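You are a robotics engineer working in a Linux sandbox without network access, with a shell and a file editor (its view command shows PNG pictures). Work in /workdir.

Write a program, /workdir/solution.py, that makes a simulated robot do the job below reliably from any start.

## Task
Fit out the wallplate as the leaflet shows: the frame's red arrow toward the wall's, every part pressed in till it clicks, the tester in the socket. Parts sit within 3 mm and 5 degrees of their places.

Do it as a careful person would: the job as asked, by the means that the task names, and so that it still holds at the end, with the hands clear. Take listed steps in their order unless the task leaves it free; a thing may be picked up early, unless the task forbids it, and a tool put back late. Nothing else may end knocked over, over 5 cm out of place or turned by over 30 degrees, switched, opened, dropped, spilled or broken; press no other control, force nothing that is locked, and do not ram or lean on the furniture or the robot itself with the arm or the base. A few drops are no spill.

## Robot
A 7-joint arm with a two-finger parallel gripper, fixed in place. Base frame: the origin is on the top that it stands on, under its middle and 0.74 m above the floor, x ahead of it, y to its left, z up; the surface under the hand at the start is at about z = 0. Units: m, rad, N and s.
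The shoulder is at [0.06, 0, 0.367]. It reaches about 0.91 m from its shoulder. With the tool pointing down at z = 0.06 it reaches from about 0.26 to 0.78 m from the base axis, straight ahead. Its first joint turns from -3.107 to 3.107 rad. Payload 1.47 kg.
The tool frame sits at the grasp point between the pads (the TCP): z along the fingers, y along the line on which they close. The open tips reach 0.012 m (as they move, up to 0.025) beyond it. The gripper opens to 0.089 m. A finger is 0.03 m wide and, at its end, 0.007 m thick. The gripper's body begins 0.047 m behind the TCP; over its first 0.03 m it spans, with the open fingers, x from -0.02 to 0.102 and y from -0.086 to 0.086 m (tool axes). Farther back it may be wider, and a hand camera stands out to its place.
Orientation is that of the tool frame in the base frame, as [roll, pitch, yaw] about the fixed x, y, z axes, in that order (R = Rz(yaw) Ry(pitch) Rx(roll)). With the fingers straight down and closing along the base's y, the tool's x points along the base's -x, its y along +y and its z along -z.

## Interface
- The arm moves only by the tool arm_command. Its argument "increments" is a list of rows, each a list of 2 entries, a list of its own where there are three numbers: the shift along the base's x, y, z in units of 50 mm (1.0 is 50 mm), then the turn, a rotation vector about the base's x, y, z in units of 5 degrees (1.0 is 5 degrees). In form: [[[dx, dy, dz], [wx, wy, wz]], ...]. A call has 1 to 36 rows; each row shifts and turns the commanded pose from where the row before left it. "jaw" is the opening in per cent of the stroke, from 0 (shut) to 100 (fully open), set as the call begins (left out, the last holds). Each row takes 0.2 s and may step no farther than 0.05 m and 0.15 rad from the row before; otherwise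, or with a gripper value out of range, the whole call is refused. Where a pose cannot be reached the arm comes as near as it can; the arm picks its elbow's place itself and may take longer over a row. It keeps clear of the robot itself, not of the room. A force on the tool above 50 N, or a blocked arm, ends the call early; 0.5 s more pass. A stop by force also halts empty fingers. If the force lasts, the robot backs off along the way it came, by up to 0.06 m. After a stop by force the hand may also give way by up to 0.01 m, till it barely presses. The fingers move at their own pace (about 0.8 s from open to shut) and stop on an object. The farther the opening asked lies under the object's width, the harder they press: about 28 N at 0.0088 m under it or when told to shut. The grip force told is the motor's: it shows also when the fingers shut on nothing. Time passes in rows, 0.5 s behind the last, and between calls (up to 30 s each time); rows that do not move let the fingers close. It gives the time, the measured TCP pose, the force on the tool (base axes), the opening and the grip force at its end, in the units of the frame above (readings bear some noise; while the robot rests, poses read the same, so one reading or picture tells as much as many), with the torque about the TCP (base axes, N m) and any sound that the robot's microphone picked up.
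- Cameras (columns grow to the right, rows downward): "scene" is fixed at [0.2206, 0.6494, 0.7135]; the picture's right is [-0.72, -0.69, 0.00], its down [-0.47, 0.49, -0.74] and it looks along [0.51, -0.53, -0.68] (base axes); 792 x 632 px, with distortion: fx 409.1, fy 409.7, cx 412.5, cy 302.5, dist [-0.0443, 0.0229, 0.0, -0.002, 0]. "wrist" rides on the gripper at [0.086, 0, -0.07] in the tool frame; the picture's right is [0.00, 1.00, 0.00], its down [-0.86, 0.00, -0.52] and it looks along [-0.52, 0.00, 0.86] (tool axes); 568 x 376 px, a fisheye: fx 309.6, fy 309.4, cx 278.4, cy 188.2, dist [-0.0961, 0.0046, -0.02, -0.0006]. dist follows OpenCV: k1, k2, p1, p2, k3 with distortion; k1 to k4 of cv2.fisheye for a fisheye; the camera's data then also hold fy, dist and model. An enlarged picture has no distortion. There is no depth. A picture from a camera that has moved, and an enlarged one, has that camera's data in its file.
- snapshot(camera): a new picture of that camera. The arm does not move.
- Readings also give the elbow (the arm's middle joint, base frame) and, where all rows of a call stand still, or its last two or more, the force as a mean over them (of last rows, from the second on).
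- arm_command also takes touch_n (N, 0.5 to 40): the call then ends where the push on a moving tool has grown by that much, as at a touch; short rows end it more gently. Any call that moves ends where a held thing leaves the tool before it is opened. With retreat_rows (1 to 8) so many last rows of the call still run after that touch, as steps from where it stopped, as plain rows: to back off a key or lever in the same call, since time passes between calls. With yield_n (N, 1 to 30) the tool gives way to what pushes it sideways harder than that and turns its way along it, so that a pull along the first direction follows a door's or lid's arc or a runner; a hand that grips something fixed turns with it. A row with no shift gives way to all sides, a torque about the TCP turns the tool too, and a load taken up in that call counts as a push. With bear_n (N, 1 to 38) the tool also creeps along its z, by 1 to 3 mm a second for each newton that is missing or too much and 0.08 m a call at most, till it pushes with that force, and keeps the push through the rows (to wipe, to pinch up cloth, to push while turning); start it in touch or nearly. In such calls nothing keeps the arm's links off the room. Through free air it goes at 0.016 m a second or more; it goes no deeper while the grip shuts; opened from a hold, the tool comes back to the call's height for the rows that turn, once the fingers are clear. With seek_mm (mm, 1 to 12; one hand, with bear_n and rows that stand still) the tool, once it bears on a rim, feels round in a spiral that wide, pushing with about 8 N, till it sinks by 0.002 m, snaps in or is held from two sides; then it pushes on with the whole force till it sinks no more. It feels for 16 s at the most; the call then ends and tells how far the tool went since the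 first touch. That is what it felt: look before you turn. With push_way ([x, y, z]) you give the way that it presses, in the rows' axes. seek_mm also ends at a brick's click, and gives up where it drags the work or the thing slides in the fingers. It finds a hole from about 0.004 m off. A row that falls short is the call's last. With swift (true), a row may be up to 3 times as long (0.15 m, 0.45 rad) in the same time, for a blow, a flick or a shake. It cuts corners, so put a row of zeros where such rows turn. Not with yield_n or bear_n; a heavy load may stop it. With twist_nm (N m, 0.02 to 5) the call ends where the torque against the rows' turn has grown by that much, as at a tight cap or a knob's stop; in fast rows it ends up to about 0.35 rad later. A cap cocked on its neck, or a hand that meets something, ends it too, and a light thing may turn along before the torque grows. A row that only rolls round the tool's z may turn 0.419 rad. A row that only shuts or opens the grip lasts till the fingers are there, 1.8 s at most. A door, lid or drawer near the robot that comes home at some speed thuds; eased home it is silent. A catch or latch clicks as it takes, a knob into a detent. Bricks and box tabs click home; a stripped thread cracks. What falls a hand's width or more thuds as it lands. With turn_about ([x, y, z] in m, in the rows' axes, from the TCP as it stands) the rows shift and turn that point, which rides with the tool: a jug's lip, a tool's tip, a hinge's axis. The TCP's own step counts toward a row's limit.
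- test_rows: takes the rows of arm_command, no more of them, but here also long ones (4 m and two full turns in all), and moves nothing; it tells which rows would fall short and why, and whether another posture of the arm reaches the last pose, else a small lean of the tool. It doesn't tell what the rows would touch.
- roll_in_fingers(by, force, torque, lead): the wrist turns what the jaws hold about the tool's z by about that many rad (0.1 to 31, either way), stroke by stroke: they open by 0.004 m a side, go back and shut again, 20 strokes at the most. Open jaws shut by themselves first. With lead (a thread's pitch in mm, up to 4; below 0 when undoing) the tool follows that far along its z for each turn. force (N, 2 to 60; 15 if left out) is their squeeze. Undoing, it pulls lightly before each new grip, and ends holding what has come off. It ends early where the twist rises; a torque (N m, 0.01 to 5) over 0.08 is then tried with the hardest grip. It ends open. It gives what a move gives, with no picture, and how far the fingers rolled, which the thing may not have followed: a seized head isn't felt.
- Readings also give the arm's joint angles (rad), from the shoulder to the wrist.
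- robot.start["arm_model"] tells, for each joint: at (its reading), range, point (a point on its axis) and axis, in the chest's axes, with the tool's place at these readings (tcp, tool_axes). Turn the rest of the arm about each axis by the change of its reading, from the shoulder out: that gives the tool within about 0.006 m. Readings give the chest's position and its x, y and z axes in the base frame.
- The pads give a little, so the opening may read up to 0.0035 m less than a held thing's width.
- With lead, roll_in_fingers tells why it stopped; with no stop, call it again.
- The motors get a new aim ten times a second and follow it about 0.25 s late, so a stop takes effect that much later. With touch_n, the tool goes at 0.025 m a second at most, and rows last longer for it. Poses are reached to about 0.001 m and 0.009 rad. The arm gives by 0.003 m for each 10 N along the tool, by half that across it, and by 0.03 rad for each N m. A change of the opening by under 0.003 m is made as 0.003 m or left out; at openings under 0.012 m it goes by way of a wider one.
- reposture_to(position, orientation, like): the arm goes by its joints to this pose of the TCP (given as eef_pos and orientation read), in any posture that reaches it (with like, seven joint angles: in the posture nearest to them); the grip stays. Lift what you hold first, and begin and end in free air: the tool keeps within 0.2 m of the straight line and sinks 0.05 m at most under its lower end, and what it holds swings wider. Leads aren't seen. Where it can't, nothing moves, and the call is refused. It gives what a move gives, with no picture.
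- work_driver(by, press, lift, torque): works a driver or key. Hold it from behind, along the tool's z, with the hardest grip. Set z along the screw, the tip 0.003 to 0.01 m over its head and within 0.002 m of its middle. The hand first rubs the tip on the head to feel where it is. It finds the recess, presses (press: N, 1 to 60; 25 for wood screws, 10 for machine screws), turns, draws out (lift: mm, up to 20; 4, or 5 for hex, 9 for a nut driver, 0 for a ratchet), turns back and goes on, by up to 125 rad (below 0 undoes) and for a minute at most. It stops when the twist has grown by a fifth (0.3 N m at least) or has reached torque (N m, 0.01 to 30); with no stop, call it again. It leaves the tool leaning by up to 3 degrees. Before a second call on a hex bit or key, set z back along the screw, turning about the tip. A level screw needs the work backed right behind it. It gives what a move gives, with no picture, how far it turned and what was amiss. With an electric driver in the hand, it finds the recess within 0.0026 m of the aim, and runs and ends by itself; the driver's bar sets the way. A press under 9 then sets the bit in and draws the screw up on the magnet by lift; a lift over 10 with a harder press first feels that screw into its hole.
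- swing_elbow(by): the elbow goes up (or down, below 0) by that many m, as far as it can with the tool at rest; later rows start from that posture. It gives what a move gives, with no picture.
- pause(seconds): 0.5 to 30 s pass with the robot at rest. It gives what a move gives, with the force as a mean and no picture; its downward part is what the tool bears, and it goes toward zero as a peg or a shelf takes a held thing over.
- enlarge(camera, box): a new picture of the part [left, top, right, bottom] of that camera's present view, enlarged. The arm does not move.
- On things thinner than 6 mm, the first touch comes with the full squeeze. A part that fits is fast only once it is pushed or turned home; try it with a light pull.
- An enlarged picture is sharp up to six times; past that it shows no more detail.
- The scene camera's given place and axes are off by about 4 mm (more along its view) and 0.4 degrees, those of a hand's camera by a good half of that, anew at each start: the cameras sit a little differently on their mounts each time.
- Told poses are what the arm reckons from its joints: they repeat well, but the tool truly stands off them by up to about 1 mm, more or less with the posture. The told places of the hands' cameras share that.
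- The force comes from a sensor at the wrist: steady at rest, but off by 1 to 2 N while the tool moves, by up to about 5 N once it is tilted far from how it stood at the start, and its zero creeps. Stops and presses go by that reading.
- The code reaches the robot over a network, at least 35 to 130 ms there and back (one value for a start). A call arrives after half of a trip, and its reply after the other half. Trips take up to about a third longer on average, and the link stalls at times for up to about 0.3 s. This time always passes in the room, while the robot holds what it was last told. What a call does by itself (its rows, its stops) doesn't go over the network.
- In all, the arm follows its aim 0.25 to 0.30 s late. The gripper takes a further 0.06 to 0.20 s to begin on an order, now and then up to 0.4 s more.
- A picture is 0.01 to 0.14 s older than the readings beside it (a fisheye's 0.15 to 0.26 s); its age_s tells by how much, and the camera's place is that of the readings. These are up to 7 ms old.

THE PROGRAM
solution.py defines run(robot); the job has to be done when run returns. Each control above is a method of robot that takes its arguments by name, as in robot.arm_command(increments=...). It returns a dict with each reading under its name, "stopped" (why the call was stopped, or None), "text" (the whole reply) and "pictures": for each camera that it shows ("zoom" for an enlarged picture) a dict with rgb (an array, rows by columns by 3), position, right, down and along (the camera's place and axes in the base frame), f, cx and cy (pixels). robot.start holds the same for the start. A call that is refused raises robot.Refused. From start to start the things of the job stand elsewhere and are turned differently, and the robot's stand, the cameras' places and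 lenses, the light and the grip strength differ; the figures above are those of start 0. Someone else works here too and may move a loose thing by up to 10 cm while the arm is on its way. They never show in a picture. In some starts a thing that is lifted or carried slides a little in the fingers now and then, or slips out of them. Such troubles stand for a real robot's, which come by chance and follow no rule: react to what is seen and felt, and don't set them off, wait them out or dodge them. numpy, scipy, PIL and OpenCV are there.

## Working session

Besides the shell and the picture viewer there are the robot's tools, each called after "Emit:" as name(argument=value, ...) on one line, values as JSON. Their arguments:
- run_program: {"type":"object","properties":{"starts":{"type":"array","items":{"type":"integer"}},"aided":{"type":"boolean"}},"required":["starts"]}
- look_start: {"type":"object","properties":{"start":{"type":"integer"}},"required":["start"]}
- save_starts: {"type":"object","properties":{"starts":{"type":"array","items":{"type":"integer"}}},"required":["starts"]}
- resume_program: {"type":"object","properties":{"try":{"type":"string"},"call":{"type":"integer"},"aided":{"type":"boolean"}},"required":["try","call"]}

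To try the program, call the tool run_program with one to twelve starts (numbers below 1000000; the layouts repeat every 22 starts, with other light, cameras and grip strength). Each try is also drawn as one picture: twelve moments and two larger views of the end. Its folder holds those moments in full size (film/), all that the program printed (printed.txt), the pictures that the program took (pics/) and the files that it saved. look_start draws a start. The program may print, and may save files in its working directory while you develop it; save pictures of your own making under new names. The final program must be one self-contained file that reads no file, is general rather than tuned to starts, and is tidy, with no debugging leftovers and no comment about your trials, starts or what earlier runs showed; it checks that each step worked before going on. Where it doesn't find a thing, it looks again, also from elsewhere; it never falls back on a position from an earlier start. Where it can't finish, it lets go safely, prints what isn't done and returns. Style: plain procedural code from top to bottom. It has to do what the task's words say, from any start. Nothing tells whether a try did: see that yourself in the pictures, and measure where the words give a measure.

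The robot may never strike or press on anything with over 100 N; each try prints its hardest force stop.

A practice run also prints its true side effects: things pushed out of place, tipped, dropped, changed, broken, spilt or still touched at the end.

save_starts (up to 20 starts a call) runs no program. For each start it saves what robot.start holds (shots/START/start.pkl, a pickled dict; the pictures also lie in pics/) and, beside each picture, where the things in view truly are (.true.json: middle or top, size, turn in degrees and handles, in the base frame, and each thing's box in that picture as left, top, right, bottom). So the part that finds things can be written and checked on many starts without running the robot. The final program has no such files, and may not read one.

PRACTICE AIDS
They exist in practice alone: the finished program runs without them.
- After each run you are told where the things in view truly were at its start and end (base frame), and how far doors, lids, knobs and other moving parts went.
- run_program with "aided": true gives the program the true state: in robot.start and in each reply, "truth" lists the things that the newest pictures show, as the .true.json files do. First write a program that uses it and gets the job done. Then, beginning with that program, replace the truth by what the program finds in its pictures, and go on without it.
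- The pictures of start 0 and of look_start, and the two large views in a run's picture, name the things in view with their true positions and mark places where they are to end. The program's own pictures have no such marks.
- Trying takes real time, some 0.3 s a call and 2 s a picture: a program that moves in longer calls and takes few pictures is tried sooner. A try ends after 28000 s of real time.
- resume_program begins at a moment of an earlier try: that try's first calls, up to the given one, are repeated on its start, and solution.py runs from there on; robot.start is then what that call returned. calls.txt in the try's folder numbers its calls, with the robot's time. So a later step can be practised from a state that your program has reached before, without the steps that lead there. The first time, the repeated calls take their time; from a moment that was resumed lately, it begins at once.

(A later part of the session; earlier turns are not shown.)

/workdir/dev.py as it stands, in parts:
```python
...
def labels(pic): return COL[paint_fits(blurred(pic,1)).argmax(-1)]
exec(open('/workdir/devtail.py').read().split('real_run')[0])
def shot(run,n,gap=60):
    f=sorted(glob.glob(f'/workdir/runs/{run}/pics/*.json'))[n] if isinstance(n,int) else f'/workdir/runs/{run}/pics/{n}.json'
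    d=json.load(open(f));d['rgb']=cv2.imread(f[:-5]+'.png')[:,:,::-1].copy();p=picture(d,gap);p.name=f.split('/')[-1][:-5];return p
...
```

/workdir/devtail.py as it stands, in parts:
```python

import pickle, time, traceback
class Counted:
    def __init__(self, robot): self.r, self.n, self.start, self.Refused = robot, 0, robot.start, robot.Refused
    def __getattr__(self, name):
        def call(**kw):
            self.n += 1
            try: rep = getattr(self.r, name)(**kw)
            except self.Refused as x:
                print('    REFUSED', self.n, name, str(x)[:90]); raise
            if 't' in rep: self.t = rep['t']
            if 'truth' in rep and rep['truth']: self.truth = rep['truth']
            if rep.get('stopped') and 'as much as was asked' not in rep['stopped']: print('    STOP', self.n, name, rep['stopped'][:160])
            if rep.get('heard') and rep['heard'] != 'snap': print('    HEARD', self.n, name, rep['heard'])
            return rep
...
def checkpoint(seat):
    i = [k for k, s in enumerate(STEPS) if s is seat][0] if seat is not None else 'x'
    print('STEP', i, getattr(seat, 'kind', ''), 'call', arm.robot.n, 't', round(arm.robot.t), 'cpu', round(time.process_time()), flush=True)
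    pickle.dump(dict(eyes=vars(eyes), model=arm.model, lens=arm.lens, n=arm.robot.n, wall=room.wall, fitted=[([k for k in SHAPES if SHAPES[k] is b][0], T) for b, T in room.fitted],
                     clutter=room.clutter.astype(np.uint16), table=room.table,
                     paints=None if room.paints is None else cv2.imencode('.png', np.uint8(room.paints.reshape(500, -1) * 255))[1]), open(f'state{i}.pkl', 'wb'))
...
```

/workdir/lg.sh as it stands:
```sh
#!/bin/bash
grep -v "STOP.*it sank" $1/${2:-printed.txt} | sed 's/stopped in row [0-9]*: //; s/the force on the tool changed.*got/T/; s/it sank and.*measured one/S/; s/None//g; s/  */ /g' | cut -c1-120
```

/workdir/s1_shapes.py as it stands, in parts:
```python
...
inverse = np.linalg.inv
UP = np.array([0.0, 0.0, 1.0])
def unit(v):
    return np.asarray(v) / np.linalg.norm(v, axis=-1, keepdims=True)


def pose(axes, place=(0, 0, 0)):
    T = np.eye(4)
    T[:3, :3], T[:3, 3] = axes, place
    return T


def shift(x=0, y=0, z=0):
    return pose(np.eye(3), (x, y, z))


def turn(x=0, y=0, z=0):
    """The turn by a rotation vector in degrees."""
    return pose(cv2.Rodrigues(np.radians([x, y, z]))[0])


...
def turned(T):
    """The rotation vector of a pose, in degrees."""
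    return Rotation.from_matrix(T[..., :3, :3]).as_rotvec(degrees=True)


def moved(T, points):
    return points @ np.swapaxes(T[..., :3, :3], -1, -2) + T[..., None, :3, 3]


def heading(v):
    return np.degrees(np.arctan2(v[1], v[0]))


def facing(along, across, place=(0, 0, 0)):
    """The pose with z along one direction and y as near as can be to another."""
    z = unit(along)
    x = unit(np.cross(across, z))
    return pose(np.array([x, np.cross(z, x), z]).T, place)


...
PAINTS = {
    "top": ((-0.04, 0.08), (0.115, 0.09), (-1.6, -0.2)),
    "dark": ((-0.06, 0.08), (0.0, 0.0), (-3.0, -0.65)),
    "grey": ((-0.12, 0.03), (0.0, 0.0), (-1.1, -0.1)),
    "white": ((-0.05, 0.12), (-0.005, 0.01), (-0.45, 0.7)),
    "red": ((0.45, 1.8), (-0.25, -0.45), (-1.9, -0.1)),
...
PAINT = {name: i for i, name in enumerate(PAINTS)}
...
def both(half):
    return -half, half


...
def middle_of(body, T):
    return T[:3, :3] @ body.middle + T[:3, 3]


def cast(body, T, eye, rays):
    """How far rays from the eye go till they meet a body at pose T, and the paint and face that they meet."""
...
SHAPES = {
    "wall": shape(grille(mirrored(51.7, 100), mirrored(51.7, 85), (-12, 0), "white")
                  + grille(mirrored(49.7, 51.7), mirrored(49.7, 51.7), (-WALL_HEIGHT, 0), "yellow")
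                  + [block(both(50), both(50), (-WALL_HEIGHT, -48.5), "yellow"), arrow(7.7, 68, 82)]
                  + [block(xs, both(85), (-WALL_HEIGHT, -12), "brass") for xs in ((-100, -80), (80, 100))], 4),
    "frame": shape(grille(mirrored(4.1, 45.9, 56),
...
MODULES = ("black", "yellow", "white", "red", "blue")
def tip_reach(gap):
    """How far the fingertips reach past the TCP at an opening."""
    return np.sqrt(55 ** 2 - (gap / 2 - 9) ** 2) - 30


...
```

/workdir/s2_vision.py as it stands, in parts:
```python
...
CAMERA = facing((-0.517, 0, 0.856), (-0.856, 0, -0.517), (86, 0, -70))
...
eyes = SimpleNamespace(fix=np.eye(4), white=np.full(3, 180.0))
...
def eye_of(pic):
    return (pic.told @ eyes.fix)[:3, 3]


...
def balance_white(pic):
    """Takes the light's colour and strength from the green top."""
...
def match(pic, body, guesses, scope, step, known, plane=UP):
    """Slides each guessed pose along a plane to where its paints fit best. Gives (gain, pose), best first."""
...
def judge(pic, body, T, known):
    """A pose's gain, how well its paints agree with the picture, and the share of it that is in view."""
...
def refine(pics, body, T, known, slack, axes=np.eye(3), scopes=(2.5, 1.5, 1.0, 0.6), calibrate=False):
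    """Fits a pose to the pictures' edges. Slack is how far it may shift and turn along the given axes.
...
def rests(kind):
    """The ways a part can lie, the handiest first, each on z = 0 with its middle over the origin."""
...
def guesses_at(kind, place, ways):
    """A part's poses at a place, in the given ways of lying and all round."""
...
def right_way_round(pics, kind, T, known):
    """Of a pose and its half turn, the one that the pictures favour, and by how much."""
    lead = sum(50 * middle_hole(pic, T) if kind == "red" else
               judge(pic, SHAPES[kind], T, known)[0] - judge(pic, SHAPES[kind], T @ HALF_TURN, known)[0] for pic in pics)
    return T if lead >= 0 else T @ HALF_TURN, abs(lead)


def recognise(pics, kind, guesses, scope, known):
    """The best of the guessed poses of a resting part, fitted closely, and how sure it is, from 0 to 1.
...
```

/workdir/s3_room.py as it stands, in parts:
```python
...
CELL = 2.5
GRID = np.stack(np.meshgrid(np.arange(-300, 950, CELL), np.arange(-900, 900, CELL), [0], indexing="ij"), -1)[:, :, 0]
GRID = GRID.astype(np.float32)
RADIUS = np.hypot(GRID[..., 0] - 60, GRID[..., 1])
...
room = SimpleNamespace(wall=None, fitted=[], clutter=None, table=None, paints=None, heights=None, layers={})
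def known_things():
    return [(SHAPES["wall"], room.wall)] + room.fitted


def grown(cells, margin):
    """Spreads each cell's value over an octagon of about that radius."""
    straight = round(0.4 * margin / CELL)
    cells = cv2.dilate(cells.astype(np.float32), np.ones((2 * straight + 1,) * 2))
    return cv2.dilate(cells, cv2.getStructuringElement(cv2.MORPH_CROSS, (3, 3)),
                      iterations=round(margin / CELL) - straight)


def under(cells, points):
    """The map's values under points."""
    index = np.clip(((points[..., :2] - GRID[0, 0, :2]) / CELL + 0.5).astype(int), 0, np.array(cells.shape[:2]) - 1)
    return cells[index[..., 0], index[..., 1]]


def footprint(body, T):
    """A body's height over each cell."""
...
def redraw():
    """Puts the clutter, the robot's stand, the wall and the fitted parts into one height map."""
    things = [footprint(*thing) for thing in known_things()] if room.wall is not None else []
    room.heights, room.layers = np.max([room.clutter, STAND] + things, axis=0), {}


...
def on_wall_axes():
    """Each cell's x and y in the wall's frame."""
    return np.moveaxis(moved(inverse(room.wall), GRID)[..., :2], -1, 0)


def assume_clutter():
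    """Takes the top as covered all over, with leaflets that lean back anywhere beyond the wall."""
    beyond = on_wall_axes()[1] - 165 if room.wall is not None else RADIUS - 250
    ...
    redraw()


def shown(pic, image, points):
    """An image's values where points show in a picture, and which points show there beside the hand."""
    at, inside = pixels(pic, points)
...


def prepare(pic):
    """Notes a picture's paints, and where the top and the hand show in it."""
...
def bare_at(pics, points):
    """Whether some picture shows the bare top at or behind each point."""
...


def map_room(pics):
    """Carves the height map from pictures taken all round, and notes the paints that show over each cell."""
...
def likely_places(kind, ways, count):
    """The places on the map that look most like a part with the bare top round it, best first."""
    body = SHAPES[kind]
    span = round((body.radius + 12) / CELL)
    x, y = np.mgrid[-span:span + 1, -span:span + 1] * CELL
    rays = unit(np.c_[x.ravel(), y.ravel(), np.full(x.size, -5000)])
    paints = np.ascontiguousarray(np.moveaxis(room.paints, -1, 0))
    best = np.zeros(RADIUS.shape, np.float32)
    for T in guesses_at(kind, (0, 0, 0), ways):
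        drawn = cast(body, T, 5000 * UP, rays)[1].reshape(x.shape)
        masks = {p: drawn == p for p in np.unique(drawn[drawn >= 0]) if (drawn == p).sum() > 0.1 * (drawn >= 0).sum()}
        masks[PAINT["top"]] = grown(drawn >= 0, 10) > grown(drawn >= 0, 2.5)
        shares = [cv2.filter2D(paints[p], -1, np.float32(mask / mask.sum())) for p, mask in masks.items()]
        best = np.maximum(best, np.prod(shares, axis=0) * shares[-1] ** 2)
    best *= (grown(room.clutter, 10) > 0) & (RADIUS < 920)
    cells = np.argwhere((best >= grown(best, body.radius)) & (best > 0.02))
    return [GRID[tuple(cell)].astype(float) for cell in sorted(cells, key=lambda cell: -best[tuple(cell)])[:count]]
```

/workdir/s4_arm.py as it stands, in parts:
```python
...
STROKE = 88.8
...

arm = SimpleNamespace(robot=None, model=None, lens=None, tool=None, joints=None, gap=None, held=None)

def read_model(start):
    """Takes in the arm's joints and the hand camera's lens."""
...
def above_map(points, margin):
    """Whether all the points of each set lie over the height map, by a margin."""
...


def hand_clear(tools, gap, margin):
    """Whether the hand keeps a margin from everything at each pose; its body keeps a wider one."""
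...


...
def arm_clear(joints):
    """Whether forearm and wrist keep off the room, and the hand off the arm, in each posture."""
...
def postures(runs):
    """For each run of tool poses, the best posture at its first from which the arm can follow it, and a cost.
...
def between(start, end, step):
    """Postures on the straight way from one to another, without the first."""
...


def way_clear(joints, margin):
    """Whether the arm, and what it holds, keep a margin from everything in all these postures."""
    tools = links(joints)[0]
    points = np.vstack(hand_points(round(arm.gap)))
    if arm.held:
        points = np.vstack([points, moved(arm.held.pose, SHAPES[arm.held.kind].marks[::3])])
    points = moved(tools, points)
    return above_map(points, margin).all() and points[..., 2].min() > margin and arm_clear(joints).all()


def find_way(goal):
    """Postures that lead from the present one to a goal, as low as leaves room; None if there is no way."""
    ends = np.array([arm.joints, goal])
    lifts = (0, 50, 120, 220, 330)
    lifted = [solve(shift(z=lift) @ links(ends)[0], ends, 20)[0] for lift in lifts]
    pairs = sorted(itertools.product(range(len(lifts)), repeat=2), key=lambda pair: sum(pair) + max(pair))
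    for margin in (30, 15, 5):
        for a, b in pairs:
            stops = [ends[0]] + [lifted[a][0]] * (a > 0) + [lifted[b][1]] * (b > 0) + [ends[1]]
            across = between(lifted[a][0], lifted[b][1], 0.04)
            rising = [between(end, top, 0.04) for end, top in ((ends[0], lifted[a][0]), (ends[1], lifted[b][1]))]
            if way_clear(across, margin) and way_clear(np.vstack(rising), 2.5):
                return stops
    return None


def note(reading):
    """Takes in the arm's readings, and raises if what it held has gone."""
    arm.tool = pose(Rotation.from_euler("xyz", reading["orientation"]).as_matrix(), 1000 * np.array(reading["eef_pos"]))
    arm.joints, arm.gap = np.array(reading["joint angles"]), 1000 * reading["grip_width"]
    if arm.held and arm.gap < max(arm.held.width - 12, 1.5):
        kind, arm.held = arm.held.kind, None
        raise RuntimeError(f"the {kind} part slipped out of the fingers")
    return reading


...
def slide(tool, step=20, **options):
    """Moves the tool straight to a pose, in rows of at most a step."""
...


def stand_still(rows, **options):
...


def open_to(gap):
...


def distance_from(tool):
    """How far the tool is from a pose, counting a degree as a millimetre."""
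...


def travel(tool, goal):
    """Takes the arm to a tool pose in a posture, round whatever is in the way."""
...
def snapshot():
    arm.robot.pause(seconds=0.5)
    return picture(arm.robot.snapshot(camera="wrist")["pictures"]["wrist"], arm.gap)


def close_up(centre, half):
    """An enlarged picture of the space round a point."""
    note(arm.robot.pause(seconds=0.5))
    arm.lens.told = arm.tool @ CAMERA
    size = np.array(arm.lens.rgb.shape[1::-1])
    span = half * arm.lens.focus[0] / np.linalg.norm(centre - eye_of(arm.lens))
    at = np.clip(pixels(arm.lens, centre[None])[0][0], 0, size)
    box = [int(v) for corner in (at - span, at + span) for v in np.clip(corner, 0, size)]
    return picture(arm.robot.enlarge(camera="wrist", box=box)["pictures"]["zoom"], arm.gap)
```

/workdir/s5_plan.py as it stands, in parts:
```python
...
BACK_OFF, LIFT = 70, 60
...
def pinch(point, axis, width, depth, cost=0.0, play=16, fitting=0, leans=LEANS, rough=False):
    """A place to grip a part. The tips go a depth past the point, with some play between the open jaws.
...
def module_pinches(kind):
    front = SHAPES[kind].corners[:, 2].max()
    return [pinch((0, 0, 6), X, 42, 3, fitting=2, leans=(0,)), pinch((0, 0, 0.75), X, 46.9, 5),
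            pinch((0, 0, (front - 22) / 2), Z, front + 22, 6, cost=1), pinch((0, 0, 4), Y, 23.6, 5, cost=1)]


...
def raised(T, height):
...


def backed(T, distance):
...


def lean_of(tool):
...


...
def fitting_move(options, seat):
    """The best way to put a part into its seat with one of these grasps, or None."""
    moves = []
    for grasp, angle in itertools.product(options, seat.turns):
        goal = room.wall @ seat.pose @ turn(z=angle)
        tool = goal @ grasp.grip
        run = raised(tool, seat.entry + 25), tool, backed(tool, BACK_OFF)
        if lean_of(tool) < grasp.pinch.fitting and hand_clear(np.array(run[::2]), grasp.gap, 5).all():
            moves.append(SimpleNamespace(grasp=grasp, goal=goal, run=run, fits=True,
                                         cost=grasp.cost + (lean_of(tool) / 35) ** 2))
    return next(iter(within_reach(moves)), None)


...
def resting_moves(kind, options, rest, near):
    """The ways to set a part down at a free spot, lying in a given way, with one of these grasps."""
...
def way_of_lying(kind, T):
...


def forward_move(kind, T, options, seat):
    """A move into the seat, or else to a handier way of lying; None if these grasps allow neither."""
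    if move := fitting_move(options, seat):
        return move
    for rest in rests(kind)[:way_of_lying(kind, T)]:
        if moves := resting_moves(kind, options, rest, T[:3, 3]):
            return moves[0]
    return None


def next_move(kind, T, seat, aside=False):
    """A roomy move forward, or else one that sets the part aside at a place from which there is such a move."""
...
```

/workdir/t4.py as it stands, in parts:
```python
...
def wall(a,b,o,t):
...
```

```bash
cd /workdir && cp s6_job.py tmp/s6_old.py && python3 - <<'E'
import re
def sub(f,a,b,n=1):
    s=open(f).read(); assert s.count(a)>=1,(f,a); open(f,'w').write(s.replace(a,b) if n==0 else s.replace(a,b,n))
# arm
sub('s4_arm.py','gap=None, held=None)','gap=None, held=None, clicks=0)')
sub('s4_arm.py','''    """Whether the arm, and what it holds, keep a margin from everything in all these postures."""''',
'''    """Whether the arm, and what it holds, keep a margin along these postures. It may begin in a cramped one."""''')
sub('s4_arm.py','''    points = moved(tools, points)
    return above_map(points, margin).all() and points[..., 2].min() > margin and arm_clear(joints).all()
''','''    points, easy = moved(tools, points), arm_clear(joints)
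    return above_map(points, margin).all() and points[..., 2].min() > margin and easy[easy.argmax():].all()
''')
sub('s4_arm.py','''            stops = [ends[0]] + [lifted[a][0]] * (a > 0) + [lifted[b][1]] * (b > 0) + [ends[1]]
            across = between(lifted[a][0], lifted[b][1], 0.04)
            rising = [between(end, top, 0.04) for end, top in ((ends[0], lifted[a][0]), (ends[1], lifted[b][1]))]
            if way_clear(across, margin) and way_clear(np.vstack(rising), 2.5):
                return stops
''','''            first, last = lifted[a][0], lifted[b][1]
            if way_clear(between(first, last, 0.04), margin) and way_clear(between(last, goal, 0.04), 2.5):
                return [arm.joints] + [first] * (a > 0) + [last] * (b > 0) + [goal]
''')
sub('s4_arm.py','''    if arm.held and arm.gap <''','''    arm.clicks += "snap" in str(reading.get("heard"))
    if arm.held and arm.gap <''')
sub('s4_arm.py','''    arm.robot.pause(seconds=0.5)
    return picture''','''    note(arm.robot.pause(seconds=0.5))
    return picture''')
# plan
sub('s5_plan.py','''    return [pinch((0, 0, 6), X, 42, 3, fitting=2, leans=(0,)), pinch((0, 0, 0.75), X, 46.9, 5),
            pinch((0, 0, (front - 22) / 2), Z, front + 22, 6, cost=1), pinch((0, 0, 4), Y, 23.6, 5, cost=1)]''',
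'''    return [*(pinch((0, y, 6), X, 42, 3, fitting=2, leans=(0,)) for y in both(5)), pinch((0, 0, 0.75), X, 46.9, 5),
            pinch((0, 0, (front - 22) / 2), Z, front + 22, 6, cost=1), pinch((0, 0, 4), Y, 23.6, 5, cost=1)]''')
sub('s5_plan.py','''    """The best way to put a part into its seat with one of these grasps, or None."""
    moves = []
    for grasp, angle in itertools.product(options, seat.turns):
''','''    """The best way to put a part into its seat with one of these grasps, or None.

    The fingers are wider than a module, so they may stand out only toward the slot that is still empty.
    """
    moves = []
    for grasp, angle in itertools.product(options, seat.turns):
        if turn(z=angle)[1, :3] @ grasp.pinch.point < -1:
            continue
''')
sub('s5_plan.py','''def forward_move(kind, T, options, seat):
    """A move into the seat, or else to a handier way of lying; None if these grasps allow neither."""
    if move := fitting_move(options, seat):''','''def forward_move(kind, T, options, seat):
    """A move into the seat, or else to a handier way of lying; None if these grasps allow neither."""
    if move := fitting_move(options, seat):''')
# room
sub('s3_room.py','''    best *= (grown(room.clutter, 10) > 0) & (RADIUS < 920)
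''','''    best *= ((grown(room.clutter, 10) > 0) & (RADIUS < 920)) / (1 + (np.hypot(*on_wall_axes()) / 500) ** 6)
''')
sub('s3_room.py','''    """The places on the map that look most like a part with the bare top round it, best first."""''',
'''    """The places on the map that look most like a part with the bare top round it and are near the wall."""''')
sub('s3_room.py','(best > 0.02))','(best > 0.01))')
E
cat > s6_job.py <<'E'


# ---------------------------------------------------------------- finding things

SURE, LIKELY = 0.45, 0.25
BOX_FLOOR = -48.5


def go_to_best(tools, costs):
    """Travels to the cheapest of these tool poses that can be reached, and tells whether there was one."""
    clear = hand_clear(tools, arm.gap, 15)
    if not clear.any():
        return False
    tools = tools[clear]
    joints, strains = postures(tools[:, None])
    costs = np.array(costs)[clear] + strains
    for best in np.argsort(costs)[:3]:
        if np.isfinite(costs[best]) and find_way(joints[best]):
            travel(tools[best], joints[best])
            return True
    return False


def overlook(azimuth, radius, height):
    """A wide picture from high up: straight down, or back toward the robot when close to it. None if out of reach."""
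    eye = moved(shift(x=60) @ turn(z=azimuth), np.array([(radius, 0, height)]))[0]
    if room.wall is not None:
        eye -= room.wall[:3, 1] * max(0, (eye - room.wall[:3, 3]) @ room.wall[:3, 1] - 170)
    tools = [shift(*eye) @ turn(z=azimuth + aside) @ turn(y=-31 * (radius > 400)) @ turn(x=180) @ shift(*-CAMERA[:3, 3])
             for aside in (0, 20, -20)]
    if not go_to_best(np.array(tools), (0, 1, 1)):
        return None
    return snapshot()


def look_at(centre, half, earlier=(), slant=15):
    """An enlarged picture of the space round a point, from about that slant and unlike the earlier pictures."""
    outward = shift(*centre) @ turn(z=heading(centre - 60 * X))
    tools = np.array([outward @ turn(x=aside, y=-lean) @ turn(z=roll) @ turn(x=180) @ shift(-25, 0, -90 - 0.6 * half)
                      for lean in (-20, 0, 20, 40, 55) for aside in (-25, 0, 25) for roll in range(0, 360, 45)])
    cameras = tools @ CAMERA
    costs = ((np.degrees(np.arccos(unit(cameras[:, :3, 3] - centre)[:, 2])) - slant) / 15) ** 2
    for pic in earlier:
        costs += 5 * np.exp(-(np.linalg.norm(turned(inverse(pic.told) @ cameras), axis=1) / 60) ** 2)
    if not go_to_best(tools, costs):
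        raise RuntimeError("there is no place to look from")
    return close_up(centre, half)


def wall_views():
    """Close pictures of the wall from all round."""
    pics = []
    for _ in range(4):
        pics.append(look_at(room.wall[:3, 3], 130, pics, slant=20))
    return pics


def wall_in(pic):
    """The wall's rough pose in a wide picture, by its yellow box, and how well it fits."""
    prepare(pic)
    fits, seen = shown(pic, pic.fits, GRID + 35 * UP)
    yellow = cv2.GaussianBlur(fits[..., PAINT["yellow"]] * seen, (0, 0), 30 / CELL)
    places = sorted(GRID[(yellow >= grown(yellow, 80)) & (yellow > 0.2)], key=lambda place: -under(yellow, place))
    found = [match(pic, SHAPES["wall"], guesses_at("wall", place, rests("wall")), 40, 5, [])[0] for place in places[:4]]
    gain, T = max(found, key=lambda item: item[0], default=(0, None))
    return T, gain / (200 * 170)


def find_wall():
    """Finds the wall, and fits its pose and the camera's mount to close views from all round. Gives these views."""
    ahead = heading(arm.tool[:3, 3] - 60 * X)
    for aside in (0, 40, -40, 80, -80):
        pic = overlook(ahead + aside, 480, 500)
        if pic is None:
            continue
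        balance_white(pic)
        T, fit = wall_in(pic)
        if fit > 0.15:
            break
    else:
        raise RuntimeError("the wall is nowhere to be seen")
    first = [close_up(T[:3, 3], 160)]
    room.wall = right_way_round(first, "wall", recognise(first, "wall", [T], 15, [])[0], [])[0]
    assume_clutter()
    pics = wall_views()
    T, outline = refine(first + pics, SHAPES["wall"], room.wall, [], (5, 5, 0.03, 0.05, 0.05, 5),
                        scopes=(5, 3, 2, 1.2, 0.8), calibrate=True)
    room.wall = right_way_round(first + pics, "wall", T, [])[0]
    log("wall", room.wall[:3, 3].round(1), turned(room.wall).round(2), round(fit, 2), round(outline, 2), eyes.fix[:3, 3].round(1), turned(eyes.fix).round(2))  # DEV
    if outline < 0.2:
        raise RuntimeError("the wall could not be measured")
    return pics


def survey():
    """Maps the top round the wall."""
    ahead = heading(room.wall[:3, 3] - 60 * X)
    open_to(STROKE)
    pics = [overlook(ahead + aside, radius, 420) for aside, radius in
            ((-45, 370), (0, 370), (45, 370), (40, 480), (22, 620), (0, 550), (-25, 550), (-40, 480))]
    log("  survey", [pic is not None for pic in pics].count(True))  # DEV
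    map_room([pic for pic in pics if pic is not None])


def forget(kind, T, pic):
    """Clears a part off the map, with whatever the picture shows to be bare top round it."""
    near = np.linalg.norm(GRID[..., :2] - middle_of(SHAPES[kind], T)[:2], axis=-1) < SHAPES[kind].radius + 35
    prepare(pic)
    hidden = np.zeros_like(near)
    hidden[near] = cast(SHAPES[kind], T, eye_of(pic), unit(GRID[near] - eye_of(pic)))[1] >= 0
    gone = grown(hidden | (footprint(SHAPES[kind], T) > 0), 5) > 0
    gone[near] |= bare_at([pic], GRID[near])
    room.clutter[gone] = 0
    room.paints[gone] = np.eye(len(PAINTS))[PAINT["top"]]
    redraw()


def identify(pics, kind, guesses, scope):
    """A part's pose among the guesses and how sure it is: not at all if another module fits there better."""
    T, quality = recognise(pics, kind, guesses, scope, known_things())
    rivals = MODULES if kind in MODULES else [kind]
    best = max(rivals, key=lambda rival: sum(judge(pic, SHAPES[rival], T, known_things())[0] for pic in pics))
    log("  identify", kind, best, round(quality, 2), T[:3, 3].round(1), turned(T).round(0))  # DEV
    return T, quality * (best == kind)


def keyed(kind, T, pics):
    """Turns a part's pose the right way round, where that matters, with more pictures till it is plain."""
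    if kind not in ("frame", "tester") and (kind != "red" or T[2, 2] < 0.99):
        return T
    T, margin = right_way_round(pics, kind, T, known_things())
    log("  margin", round(margin))  # DEV
    for _ in range(3):
        if margin > 25:
            break
        pics = pics + [look_at(T[:3, 3], SHAPES[kind].radius + 30, pics, slant=45 if kind == "tester" else 10)]
        T = refine(pics, SHAPES[kind], T, known_things(), (2, 2, 0.1, 0.2, 0.2, 2))[0]
        T, margin = right_way_round(pics, kind, T, known_things())
        log("  margin", round(margin))  # DEV
    return T


def examine(kind, place):
    """Looks for a part at a place on the top, from elsewhere too if in doubt. Gives its pose, or None."""
    pics = []
    for _ in range(3):
        pics.append(look_at(place + 12 * UP, SHAPES[kind].radius + 30, pics))
        T, quality = identify(pics[-1:], kind, guesses_at(kind, place, rests(kind)), 20)
        if quality > SURE:
            forget(kind, T, pics[-1])
            return keyed(kind, T, pics[-1:])
        if quality < LIKELY:
            break
    return None


def find(kind):
    """Goes through the likely places on the map till it finds a part."""
    for place in likely_places(kind, rests(kind), 4):
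        if (T := examine(kind, place)) is not None:
            return T
    raise RuntimeError(f"the {kind} part was not found")


def find_in_box(pics):
    """The kind and pose of a part that lies in the wall's box, or None."""
    floor = room.wall[:3, 3] + BOX_FLOOR * UP
    found = [(*identify(pics, kind, guesses_at(kind, floor, rests(kind)), 40), kind)
             for kind in (*MODULES, "tester", "knob")]
    T, quality, kind = max(found, key=lambda item: item[1])
    return (kind, T) if quality > LIKELY else None


def find_on_wall(seat):
    """The pose of a seat's part if it lies on the wall, on what is fitted there or in a slot; or None."""
    kind, pics = seat.kind, wall_views()
    sunk = seat.pose[2, 3] + 1 - rests(kind)[0][2, 3]
    sets = [guesses_at(kind, room.wall[:3, 3] + level * UP, rests(kind)) for level in (1, 11)]
    sets.append([room.wall @ seat.pose @ shift(z=1)] if kind == "tester" else
                guesses_at(kind, room.wall[:3, 3] + sunk * UP, rests(kind)[:1]))
    T, quality = max((identify(pics, kind, guesses, 90) for guesses in sets), key=lambda item: item[1])
    return keyed(kind, T, pics) if quality > SURE else None


# ---------------------------------------------------------------- handling

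DOWN = [0, 0, -1]


def seen_in_hand(pic, held):
    """The held part's pose in the tool frame as a picture shows it, and the share of its outline that agrees."""
    T, outline = refine([pic], SHAPES[held.kind], arm.tool @ held.seen, known_things(), (3, 0.5, 1.5, 0.5, 5, 1),
                        arm.tool[:3, :3], (4, 2.5, 1.5, 1, 0.6))
    return inverse(arm.tool) @ T, outline


def release(gap):
    """Opens the fingers and draws them back."""
    arm.held = None
    open_to(gap)
    slide(backed(arm.tool, BACK_OFF))


def pick(kind, T, grasp):
    """Takes a part after a last look at it, notes how it sits between the fingers, and lifts it."""
    body, width = SHAPES[kind], grasp.pinch.width
    open_to(grasp.gap)
    travel(backed(grasp.tool, BACK_OFF), grasp.joints)
    seen, quality = identify([close_up(middle_of(body, T), body.radius + 20)], kind, [T], 10)
    if quality < LIKELY:
        raise RuntimeError(f"the {kind} part is no longer where it was")
    T = pose(T[:3, :3], seen[:3, 3]) if kind == "knob" and T[2, 2] > 0.99 else seen
    tool = T @ grasp.grip
    slide(tool, step=5, touch_n=4)
    if distance_from(tool) > 3:
        release(grasp.gap)
        raise RuntimeError(f"the fingers met something on their way to the {kind} part")
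    stand_still(6, jaw=0)
    if not (15 if grasp.pinch.rough else max(width - 4, 1.5)) < arm.gap < width + 2:
        release(grasp.gap)
        raise RuntimeError(f"the fingers did not close on the {kind} part as they should")
    held = SimpleNamespace(kind=kind, width=arm.gap, grasp=grasp, lay=T, pose=inverse(arm.tool) @ T)
    held.pose[1, 3] = inverse(grasp.grip)[1, 3]
    held.seen = held.pose
    held.seen, held.outline = seen_in_hand(close_up(middle_of(body, T), body.radius + 15), held)
    log("  picked", round(arm.gap, 1), "of", round(width, 1), (arm.tool - tool)[:3, 3].round(1), "bias", (held.seen - held.pose)[:3, 3].round(1), turned(held.seen @ inverse(held.pose)).round(1), round(held.outline, 2))  # DEV
    arm.held = held
    slide(raised(arm.tool, LIFT))


def check_hold():
    """Follows a small shift of the part between the fingers. Tells whether it still sits well enough."""
    held, body = arm.held, SHAPES[arm.held.kind]
    seen, outline = seen_in_hand(close_up(middle_of(body, arm.tool @ held.pose), body.radius + 15), held)
    now = seen @ inverse(held.seen) @ held.pose
    change = now @ held.grasp.grip
    log("  hold", round(outline, 2), (now - held.pose)[:3, 3].round(1), turned(now @ inverse(held.pose)).round(1))  # DEV
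    drift = np.linalg.norm((inverse(now) - held.grasp.grip)[:3, 3])
    if outline < 0.5 * held.outline or drift > 5 or np.linalg.norm(turned(change)) > 8:
        return False
    held.pose, held.seen = now, seen
    return True


def set_down(move):
    """Lowers the held part at the move's goal till it touches, and lets go."""
    travel(move.run[0], move.joints)
    if not move.grasp.pinch.rough:
        check_hold()
    tool = move.goal @ inverse(arm.held.pose)
    slide(raised(tool, 40))
    slide(raised(tool, -8), step=2, touch_n=2)
    log("  set", (arm.tool - tool)[:3, 3].round(1))  # DEV
    release(move.gap)


def push_home(forces):
    """Pushes down harder and harder till there is a click, and eases off."""
    clicks = arm.clicks
    for force in forces:
        stand_still(10, bear_n=force, push_way=DOWN)
        log("  push", force, (inverse(room.wall) @ arm.tool)[:3, 3].round(1), arm.clicks - clicks)  # DEV
        if arm.clicks > clicks:
            break
    stand_still(8, bear_n=2, push_way=DOWN)


def insert(move, seat):
    """Feels the held part into its seat, pushes it if the fingers have room for that, and lets go."""
    travel(move.run[0], move.joints)
    for _ in range(2):
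        if not check_hold():
            raise RuntimeError(f"the {seat.kind} part has slid in the fingers")
        tool = move.goal @ inverse(arm.held.pose)
        off = lambda: (inverse(room.wall)[:3, :3] @ (arm.tool - tool)[:3, 3]).round(1)  # DEV
        slide(raised(tool, seat.entry + 8))
        slide(raised(tool, seat.short), step=2, touch_n=3)
        log("  touch", off())  # DEV
        for _ in range(3):
            if arm.tool[2, 3] - tool[2, 3] > 5.3:
                stand_still(5, bear_n=5, seek_mm=3, push_way=DOWN)
                log("  seek", off())  # DEV
        if arm.tool[2, 3] - tool[2, 3] < seat.caught:
            if seat.short < 0:
                push_home((20, 30))
                log("  eased", off())  # DEV
            return release(arm.held.width + 3.5)
        slide(raised(tool, seat.entry + 25))
    raise RuntimeError(f"the {seat.kind} part would not go into its seat")


def press(seat):
    """Presses a part that lies in its seat home with the fingertips."""
    place, across, gap = seat.press
    tips = room.wall @ seat.pose @ shift(*place)
    open_to(gap)
    tools = [backed(tips @ facing(-Z, sign * across), tip_reach(gap) + 35) for sign in both(1)]
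    if not go_to_best(np.array(tools), (0, 0)):
        raise RuntimeError(f"the {seat.kind} part cannot be reached for pressing")
    home = raised(arm.tool, -35)
    slide(raised(home, -1), step=2, touch_n=3)
    log("  press", round(arm.tool[2, 3] - home[2, 3], 1))  # DEV
    if arm.tool[2, 3] - home[2, 3] < seat.caught:
        push_home((20, 30, 38))
    slide(raised(arm.tool, LIFT))


# ---------------------------------------------------------------- the job

def seat_for(kind, place, entry, caught, press, turns=(0, 180), short=-1):
    """Where a part ends on the wall and the turns that it may have there.

    Above that, it may first touch at entry, is surely in its seat at caught, and is lowered to short.
    Press is the place for the fingertips on it, the line on which they close, and their opening.
    """
    return SimpleNamespace(kind=kind, pose=shift(*place), entry=entry, caught=caught, press=press, turns=turns,
                           short=short)


def slot_for(kind, column, row):
    return seat_for(kind, (25 * column, 24.4 * row, 2.5), 31, 8, ((0, 5, 8.5), X, 26),
                    (0,) if kind == "red" else (0, 180))


STEPS = [
    seat_for("frame", (0, 0, 2.5), 10, 5.3, ((0, 0, 0), Y, 80), (0,)),
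    slot_for("black", -1, -1), slot_for("yellow", -1, 0), slot_for("white", -1, 1),
    slot_for("red", 1, -1), slot_for("white", 1, 0), slot_for("blue", 1, 1),
    seat_for("cover", (0, 0, 11), 20, 5.3, ((0, 0, 0), Y, 85), short=4.5),
    seat_for("tester", (25, -24.4, 3), 28, 13, ((0, 0, 45), X, 12), (0,)),
    seat_for("knob", (25, 24.4, 12), 10, 5.3, ((0, 0, 15), Y, 0), range(0, 360, 45)),
]


def in_seat(seat, T):
    """Whether a part at pose T lies in its seat, though perhaps not yet home."""
    off = inverse(room.wall @ seat.pose) @ T
    angles = [np.linalg.norm(turned(off @ turn(z=angle))) for angle in seat.turns]
    upright = off[2, 2] > 0.98 if seat.kind == "knob" else min(angles) < 10
    return upright and np.hypot(*off[:2, 3]) < 3 and off[2, 3] < seat.caught


def plan(seat, T, aside=False):
    move = next_move(seat.kind, T, seat, aside)
    if move is None:
        raise RuntimeError(f"there is no way to take the {seat.kind} part")
    log("  move", move.fits, round(move.cost, 1), "lean", round(lean_of(move.grasp.tool)), round(lean_of(move.run[1])), "gap", round(move.grasp.gap, 1), move.goal[:3, 3].round())  # DEV
    return move


def bring(seat, T):
    """Takes a part from pose T into its seat, with as many regrips as it needs."""
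    for _ in range(6):
        move = plan(seat, T)
        pick(seat.kind, T, move.grasp)
        if move.fits:
            return insert(move, seat)
        set_down(move)
        T = examine(seat.kind, move.goal[:3, 3] * (1, 1, 0))
        if T is None:
            raise RuntimeError(f"the {seat.kind} part is not where it was set down")
    raise RuntimeError(f"the {seat.kind} part could not be turned to fit")


def clear_box(pics):
    """Takes out whatever lies in the wall's box."""
    while found := find_in_box(pics):
        kind, T = found
        move = plan(next(seat for seat in STEPS if seat.kind == kind), keyed(kind, T, pics), aside=True)
        pick(kind, T, move.grasp)
        set_down(move)
        survey()
        pics = wall_views()


def free_hand():
    """Lifts the hand, and puts what it holds down at a free spot, lying as it did."""
    slide(raised(arm.tool, np.clip(200 - arm.tool[2, 3], 0, LIFT)))
    if held := arm.held:
        rest = rests(held.kind)[way_of_lying(held.kind, held.lay)]
        moves = resting_moves(held.kind, [held.grasp], rest, arm.tool[:3, 3])
        if not moves:
            raise RuntimeError(f"there is no place to put the {held.kind} part down")
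        set_down(moves[0])


def fit(seat, pics):
    """Fits a part, starting afresh after each trouble. Pics are the latest views of the wall."""
    clicks = arm.clicks
    for attempt in range(8):
        try:
            if attempt:
                free_hand()
                survey()
            if seat is STEPS[0]:
                clear_box(wall_views() if attempt else pics)
            T = find_on_wall(seat) if attempt else None
            if T is not None and in_seat(seat, T):
                press(seat)
            if arm.clicks == clicks:
                bring(seat, find(seat.kind) if T is None else T)
            if arm.clicks == clicks:
                press(seat)
        except (RuntimeError, arm.robot.Refused) as trouble:
            print(f"Trouble with the {seat.kind} part: {trouble}.")
        if arm.clicks > clicks:
            room.fitted.append((SHAPES[seat.kind], room.wall @ seat.pose))
            return redraw()
    raise RuntimeError(f"the {seat.kind} part did not click home")


def run(robot):
    arm.robot = robot
    read_model(robot.start)
    note(robot.start)
    assume_clutter()
    try:
        slide(raised(arm.tool, max(0, 340 - arm.tool[2, 3])))
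        pics = find_wall()
        survey()
        for seat in STEPS:
            checkpoint(seat)  # DEV
            fit(seat, pics)
        print("The wallplate is fitted out.")
    except (RuntimeError, robot.Refused) as trouble:
        print(f"Stopped: {trouble}. Not fitted:", ", ".join(seat.kind for seat in STEPS[len(room.fitted):]))
    free_hand()
E
python3 - <<'E'
s=open('/workdir/devtail.py').read()
s=s.replace("import pickle, time, traceback\n","""import pickle, time, traceback, builtins
def log(*a, **k):
    with open('log.txt', 'a') as f: builtins.print(*a, file=f)
def print(*a, **k):
    log(*a); builtins.print(*[str(x)[:200] if not str(x).startswith('Trace') else x for x in a], '@', getattr(arm.robot, 'n', 0))
""")
s=s.replace("print('    REFUSED'","log('    REFUSED'").replace("print('    STOP'","log('    STOP'").replace("print('    HEARD'","log('    HEARD'").replace("    print('STEP'","    log('STEP'")
open('/workdir/devtail.py','w').write(s)
s=open('/workdir/dev.py').read()
s=s.replace("def shot(","log=lambda *a,**k: builtins.print(*a)\nprint=builtins.print\ndef shot(",1)
open('/workdir/dev.py','w').write(s)
E
sed -i 's/${2:-printed.txt}/${2:-log.txt}/' lg.sh; ./mk.sh; awk 'length>120 && !/# DEV$/' s*_*.py; python3 t10.py 0 3 13 20
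```

```text
1511 solution.py
               judge(pic, SHAPES[kind], T, known)[0] - judge(pic, SHAPES[kind], T @ HALF_TURN, known)[0] for pic in pics)
0  fra:F0/0(0.8) bla:s55/30(3.1)F0/0(0.6) yel:s0/0(1.1)s29/55(2.7)F0/0(0.5) whi:r14/15(4.0)s45/40(2.5)F0/0(0.7) red:s0/0(1.6)s29/55(2.6)F0/0(0.6) whi:s0/0(0.9)s29/55(2.7)F0/0(0.5) blu:r0/0(3.7)s45/40(2.6)F0/0(0.6) cov:F0/0(1.2) tes:F55/35(3.8) kno:F15/14(0.6) 24
3  tes:r17/17(8.6)F54/35(3.6) fra:F0/0(0.7) bla:s45/40(2.6)F0/0(0.5) yel:s0/0(0.6)s45/40(2.7)F0/0(0.6) whi:s4/4(3.4)s29/55(2.6)F0/0(0.4) red:s55/30(3.9)F0/0(0.6) whi:s4/4(2.9)s45/40(2.4)F0/0(0.5) blu:s15/14(2.0)s29/55(2.5)F0/0(0.7) cov:F0/0(0.9) kno:F15/14(1.1) 17
13  fra:F0/0(0.6) bla:s45/40(2.7)F0/0(0.6) yel:s0/0(1.0)s29/55(2.8)F0/0(0.6) whi:s15/14(2.5)s29/55(2.5)F0/0(0.7) red:s45/40(3.0)F0/0(0.6) whi:s45/40(3.1)F0/0(0.6) blu:s30/55(2.5)F0/0(0.4) cov:F0/0(2.4) tes:s15/14(1.6)F44/44(3.6) kno:F15/14(0.6) 12
20  fra:F0/0(0.4) bla:s45/40(4.1)F0/0(0.6) yel:s0/0(0.7)s45/40(2.6)F0/0(0.6) whi:s15/14(1.7)s29/55(2.5)F0/0(0.7) red:s0/0(1.8)s45/40(2.6)F0/0(0.6) whi:s45/40(3.6)F0/0(0.6) blu:s15/15(1.3)s29/55(3.1)F0/0(0.4) cov:F0/0(1.2) tes:r0/0(3.9)F54/35(3.3) kno:F0/0(0.6) 19
```

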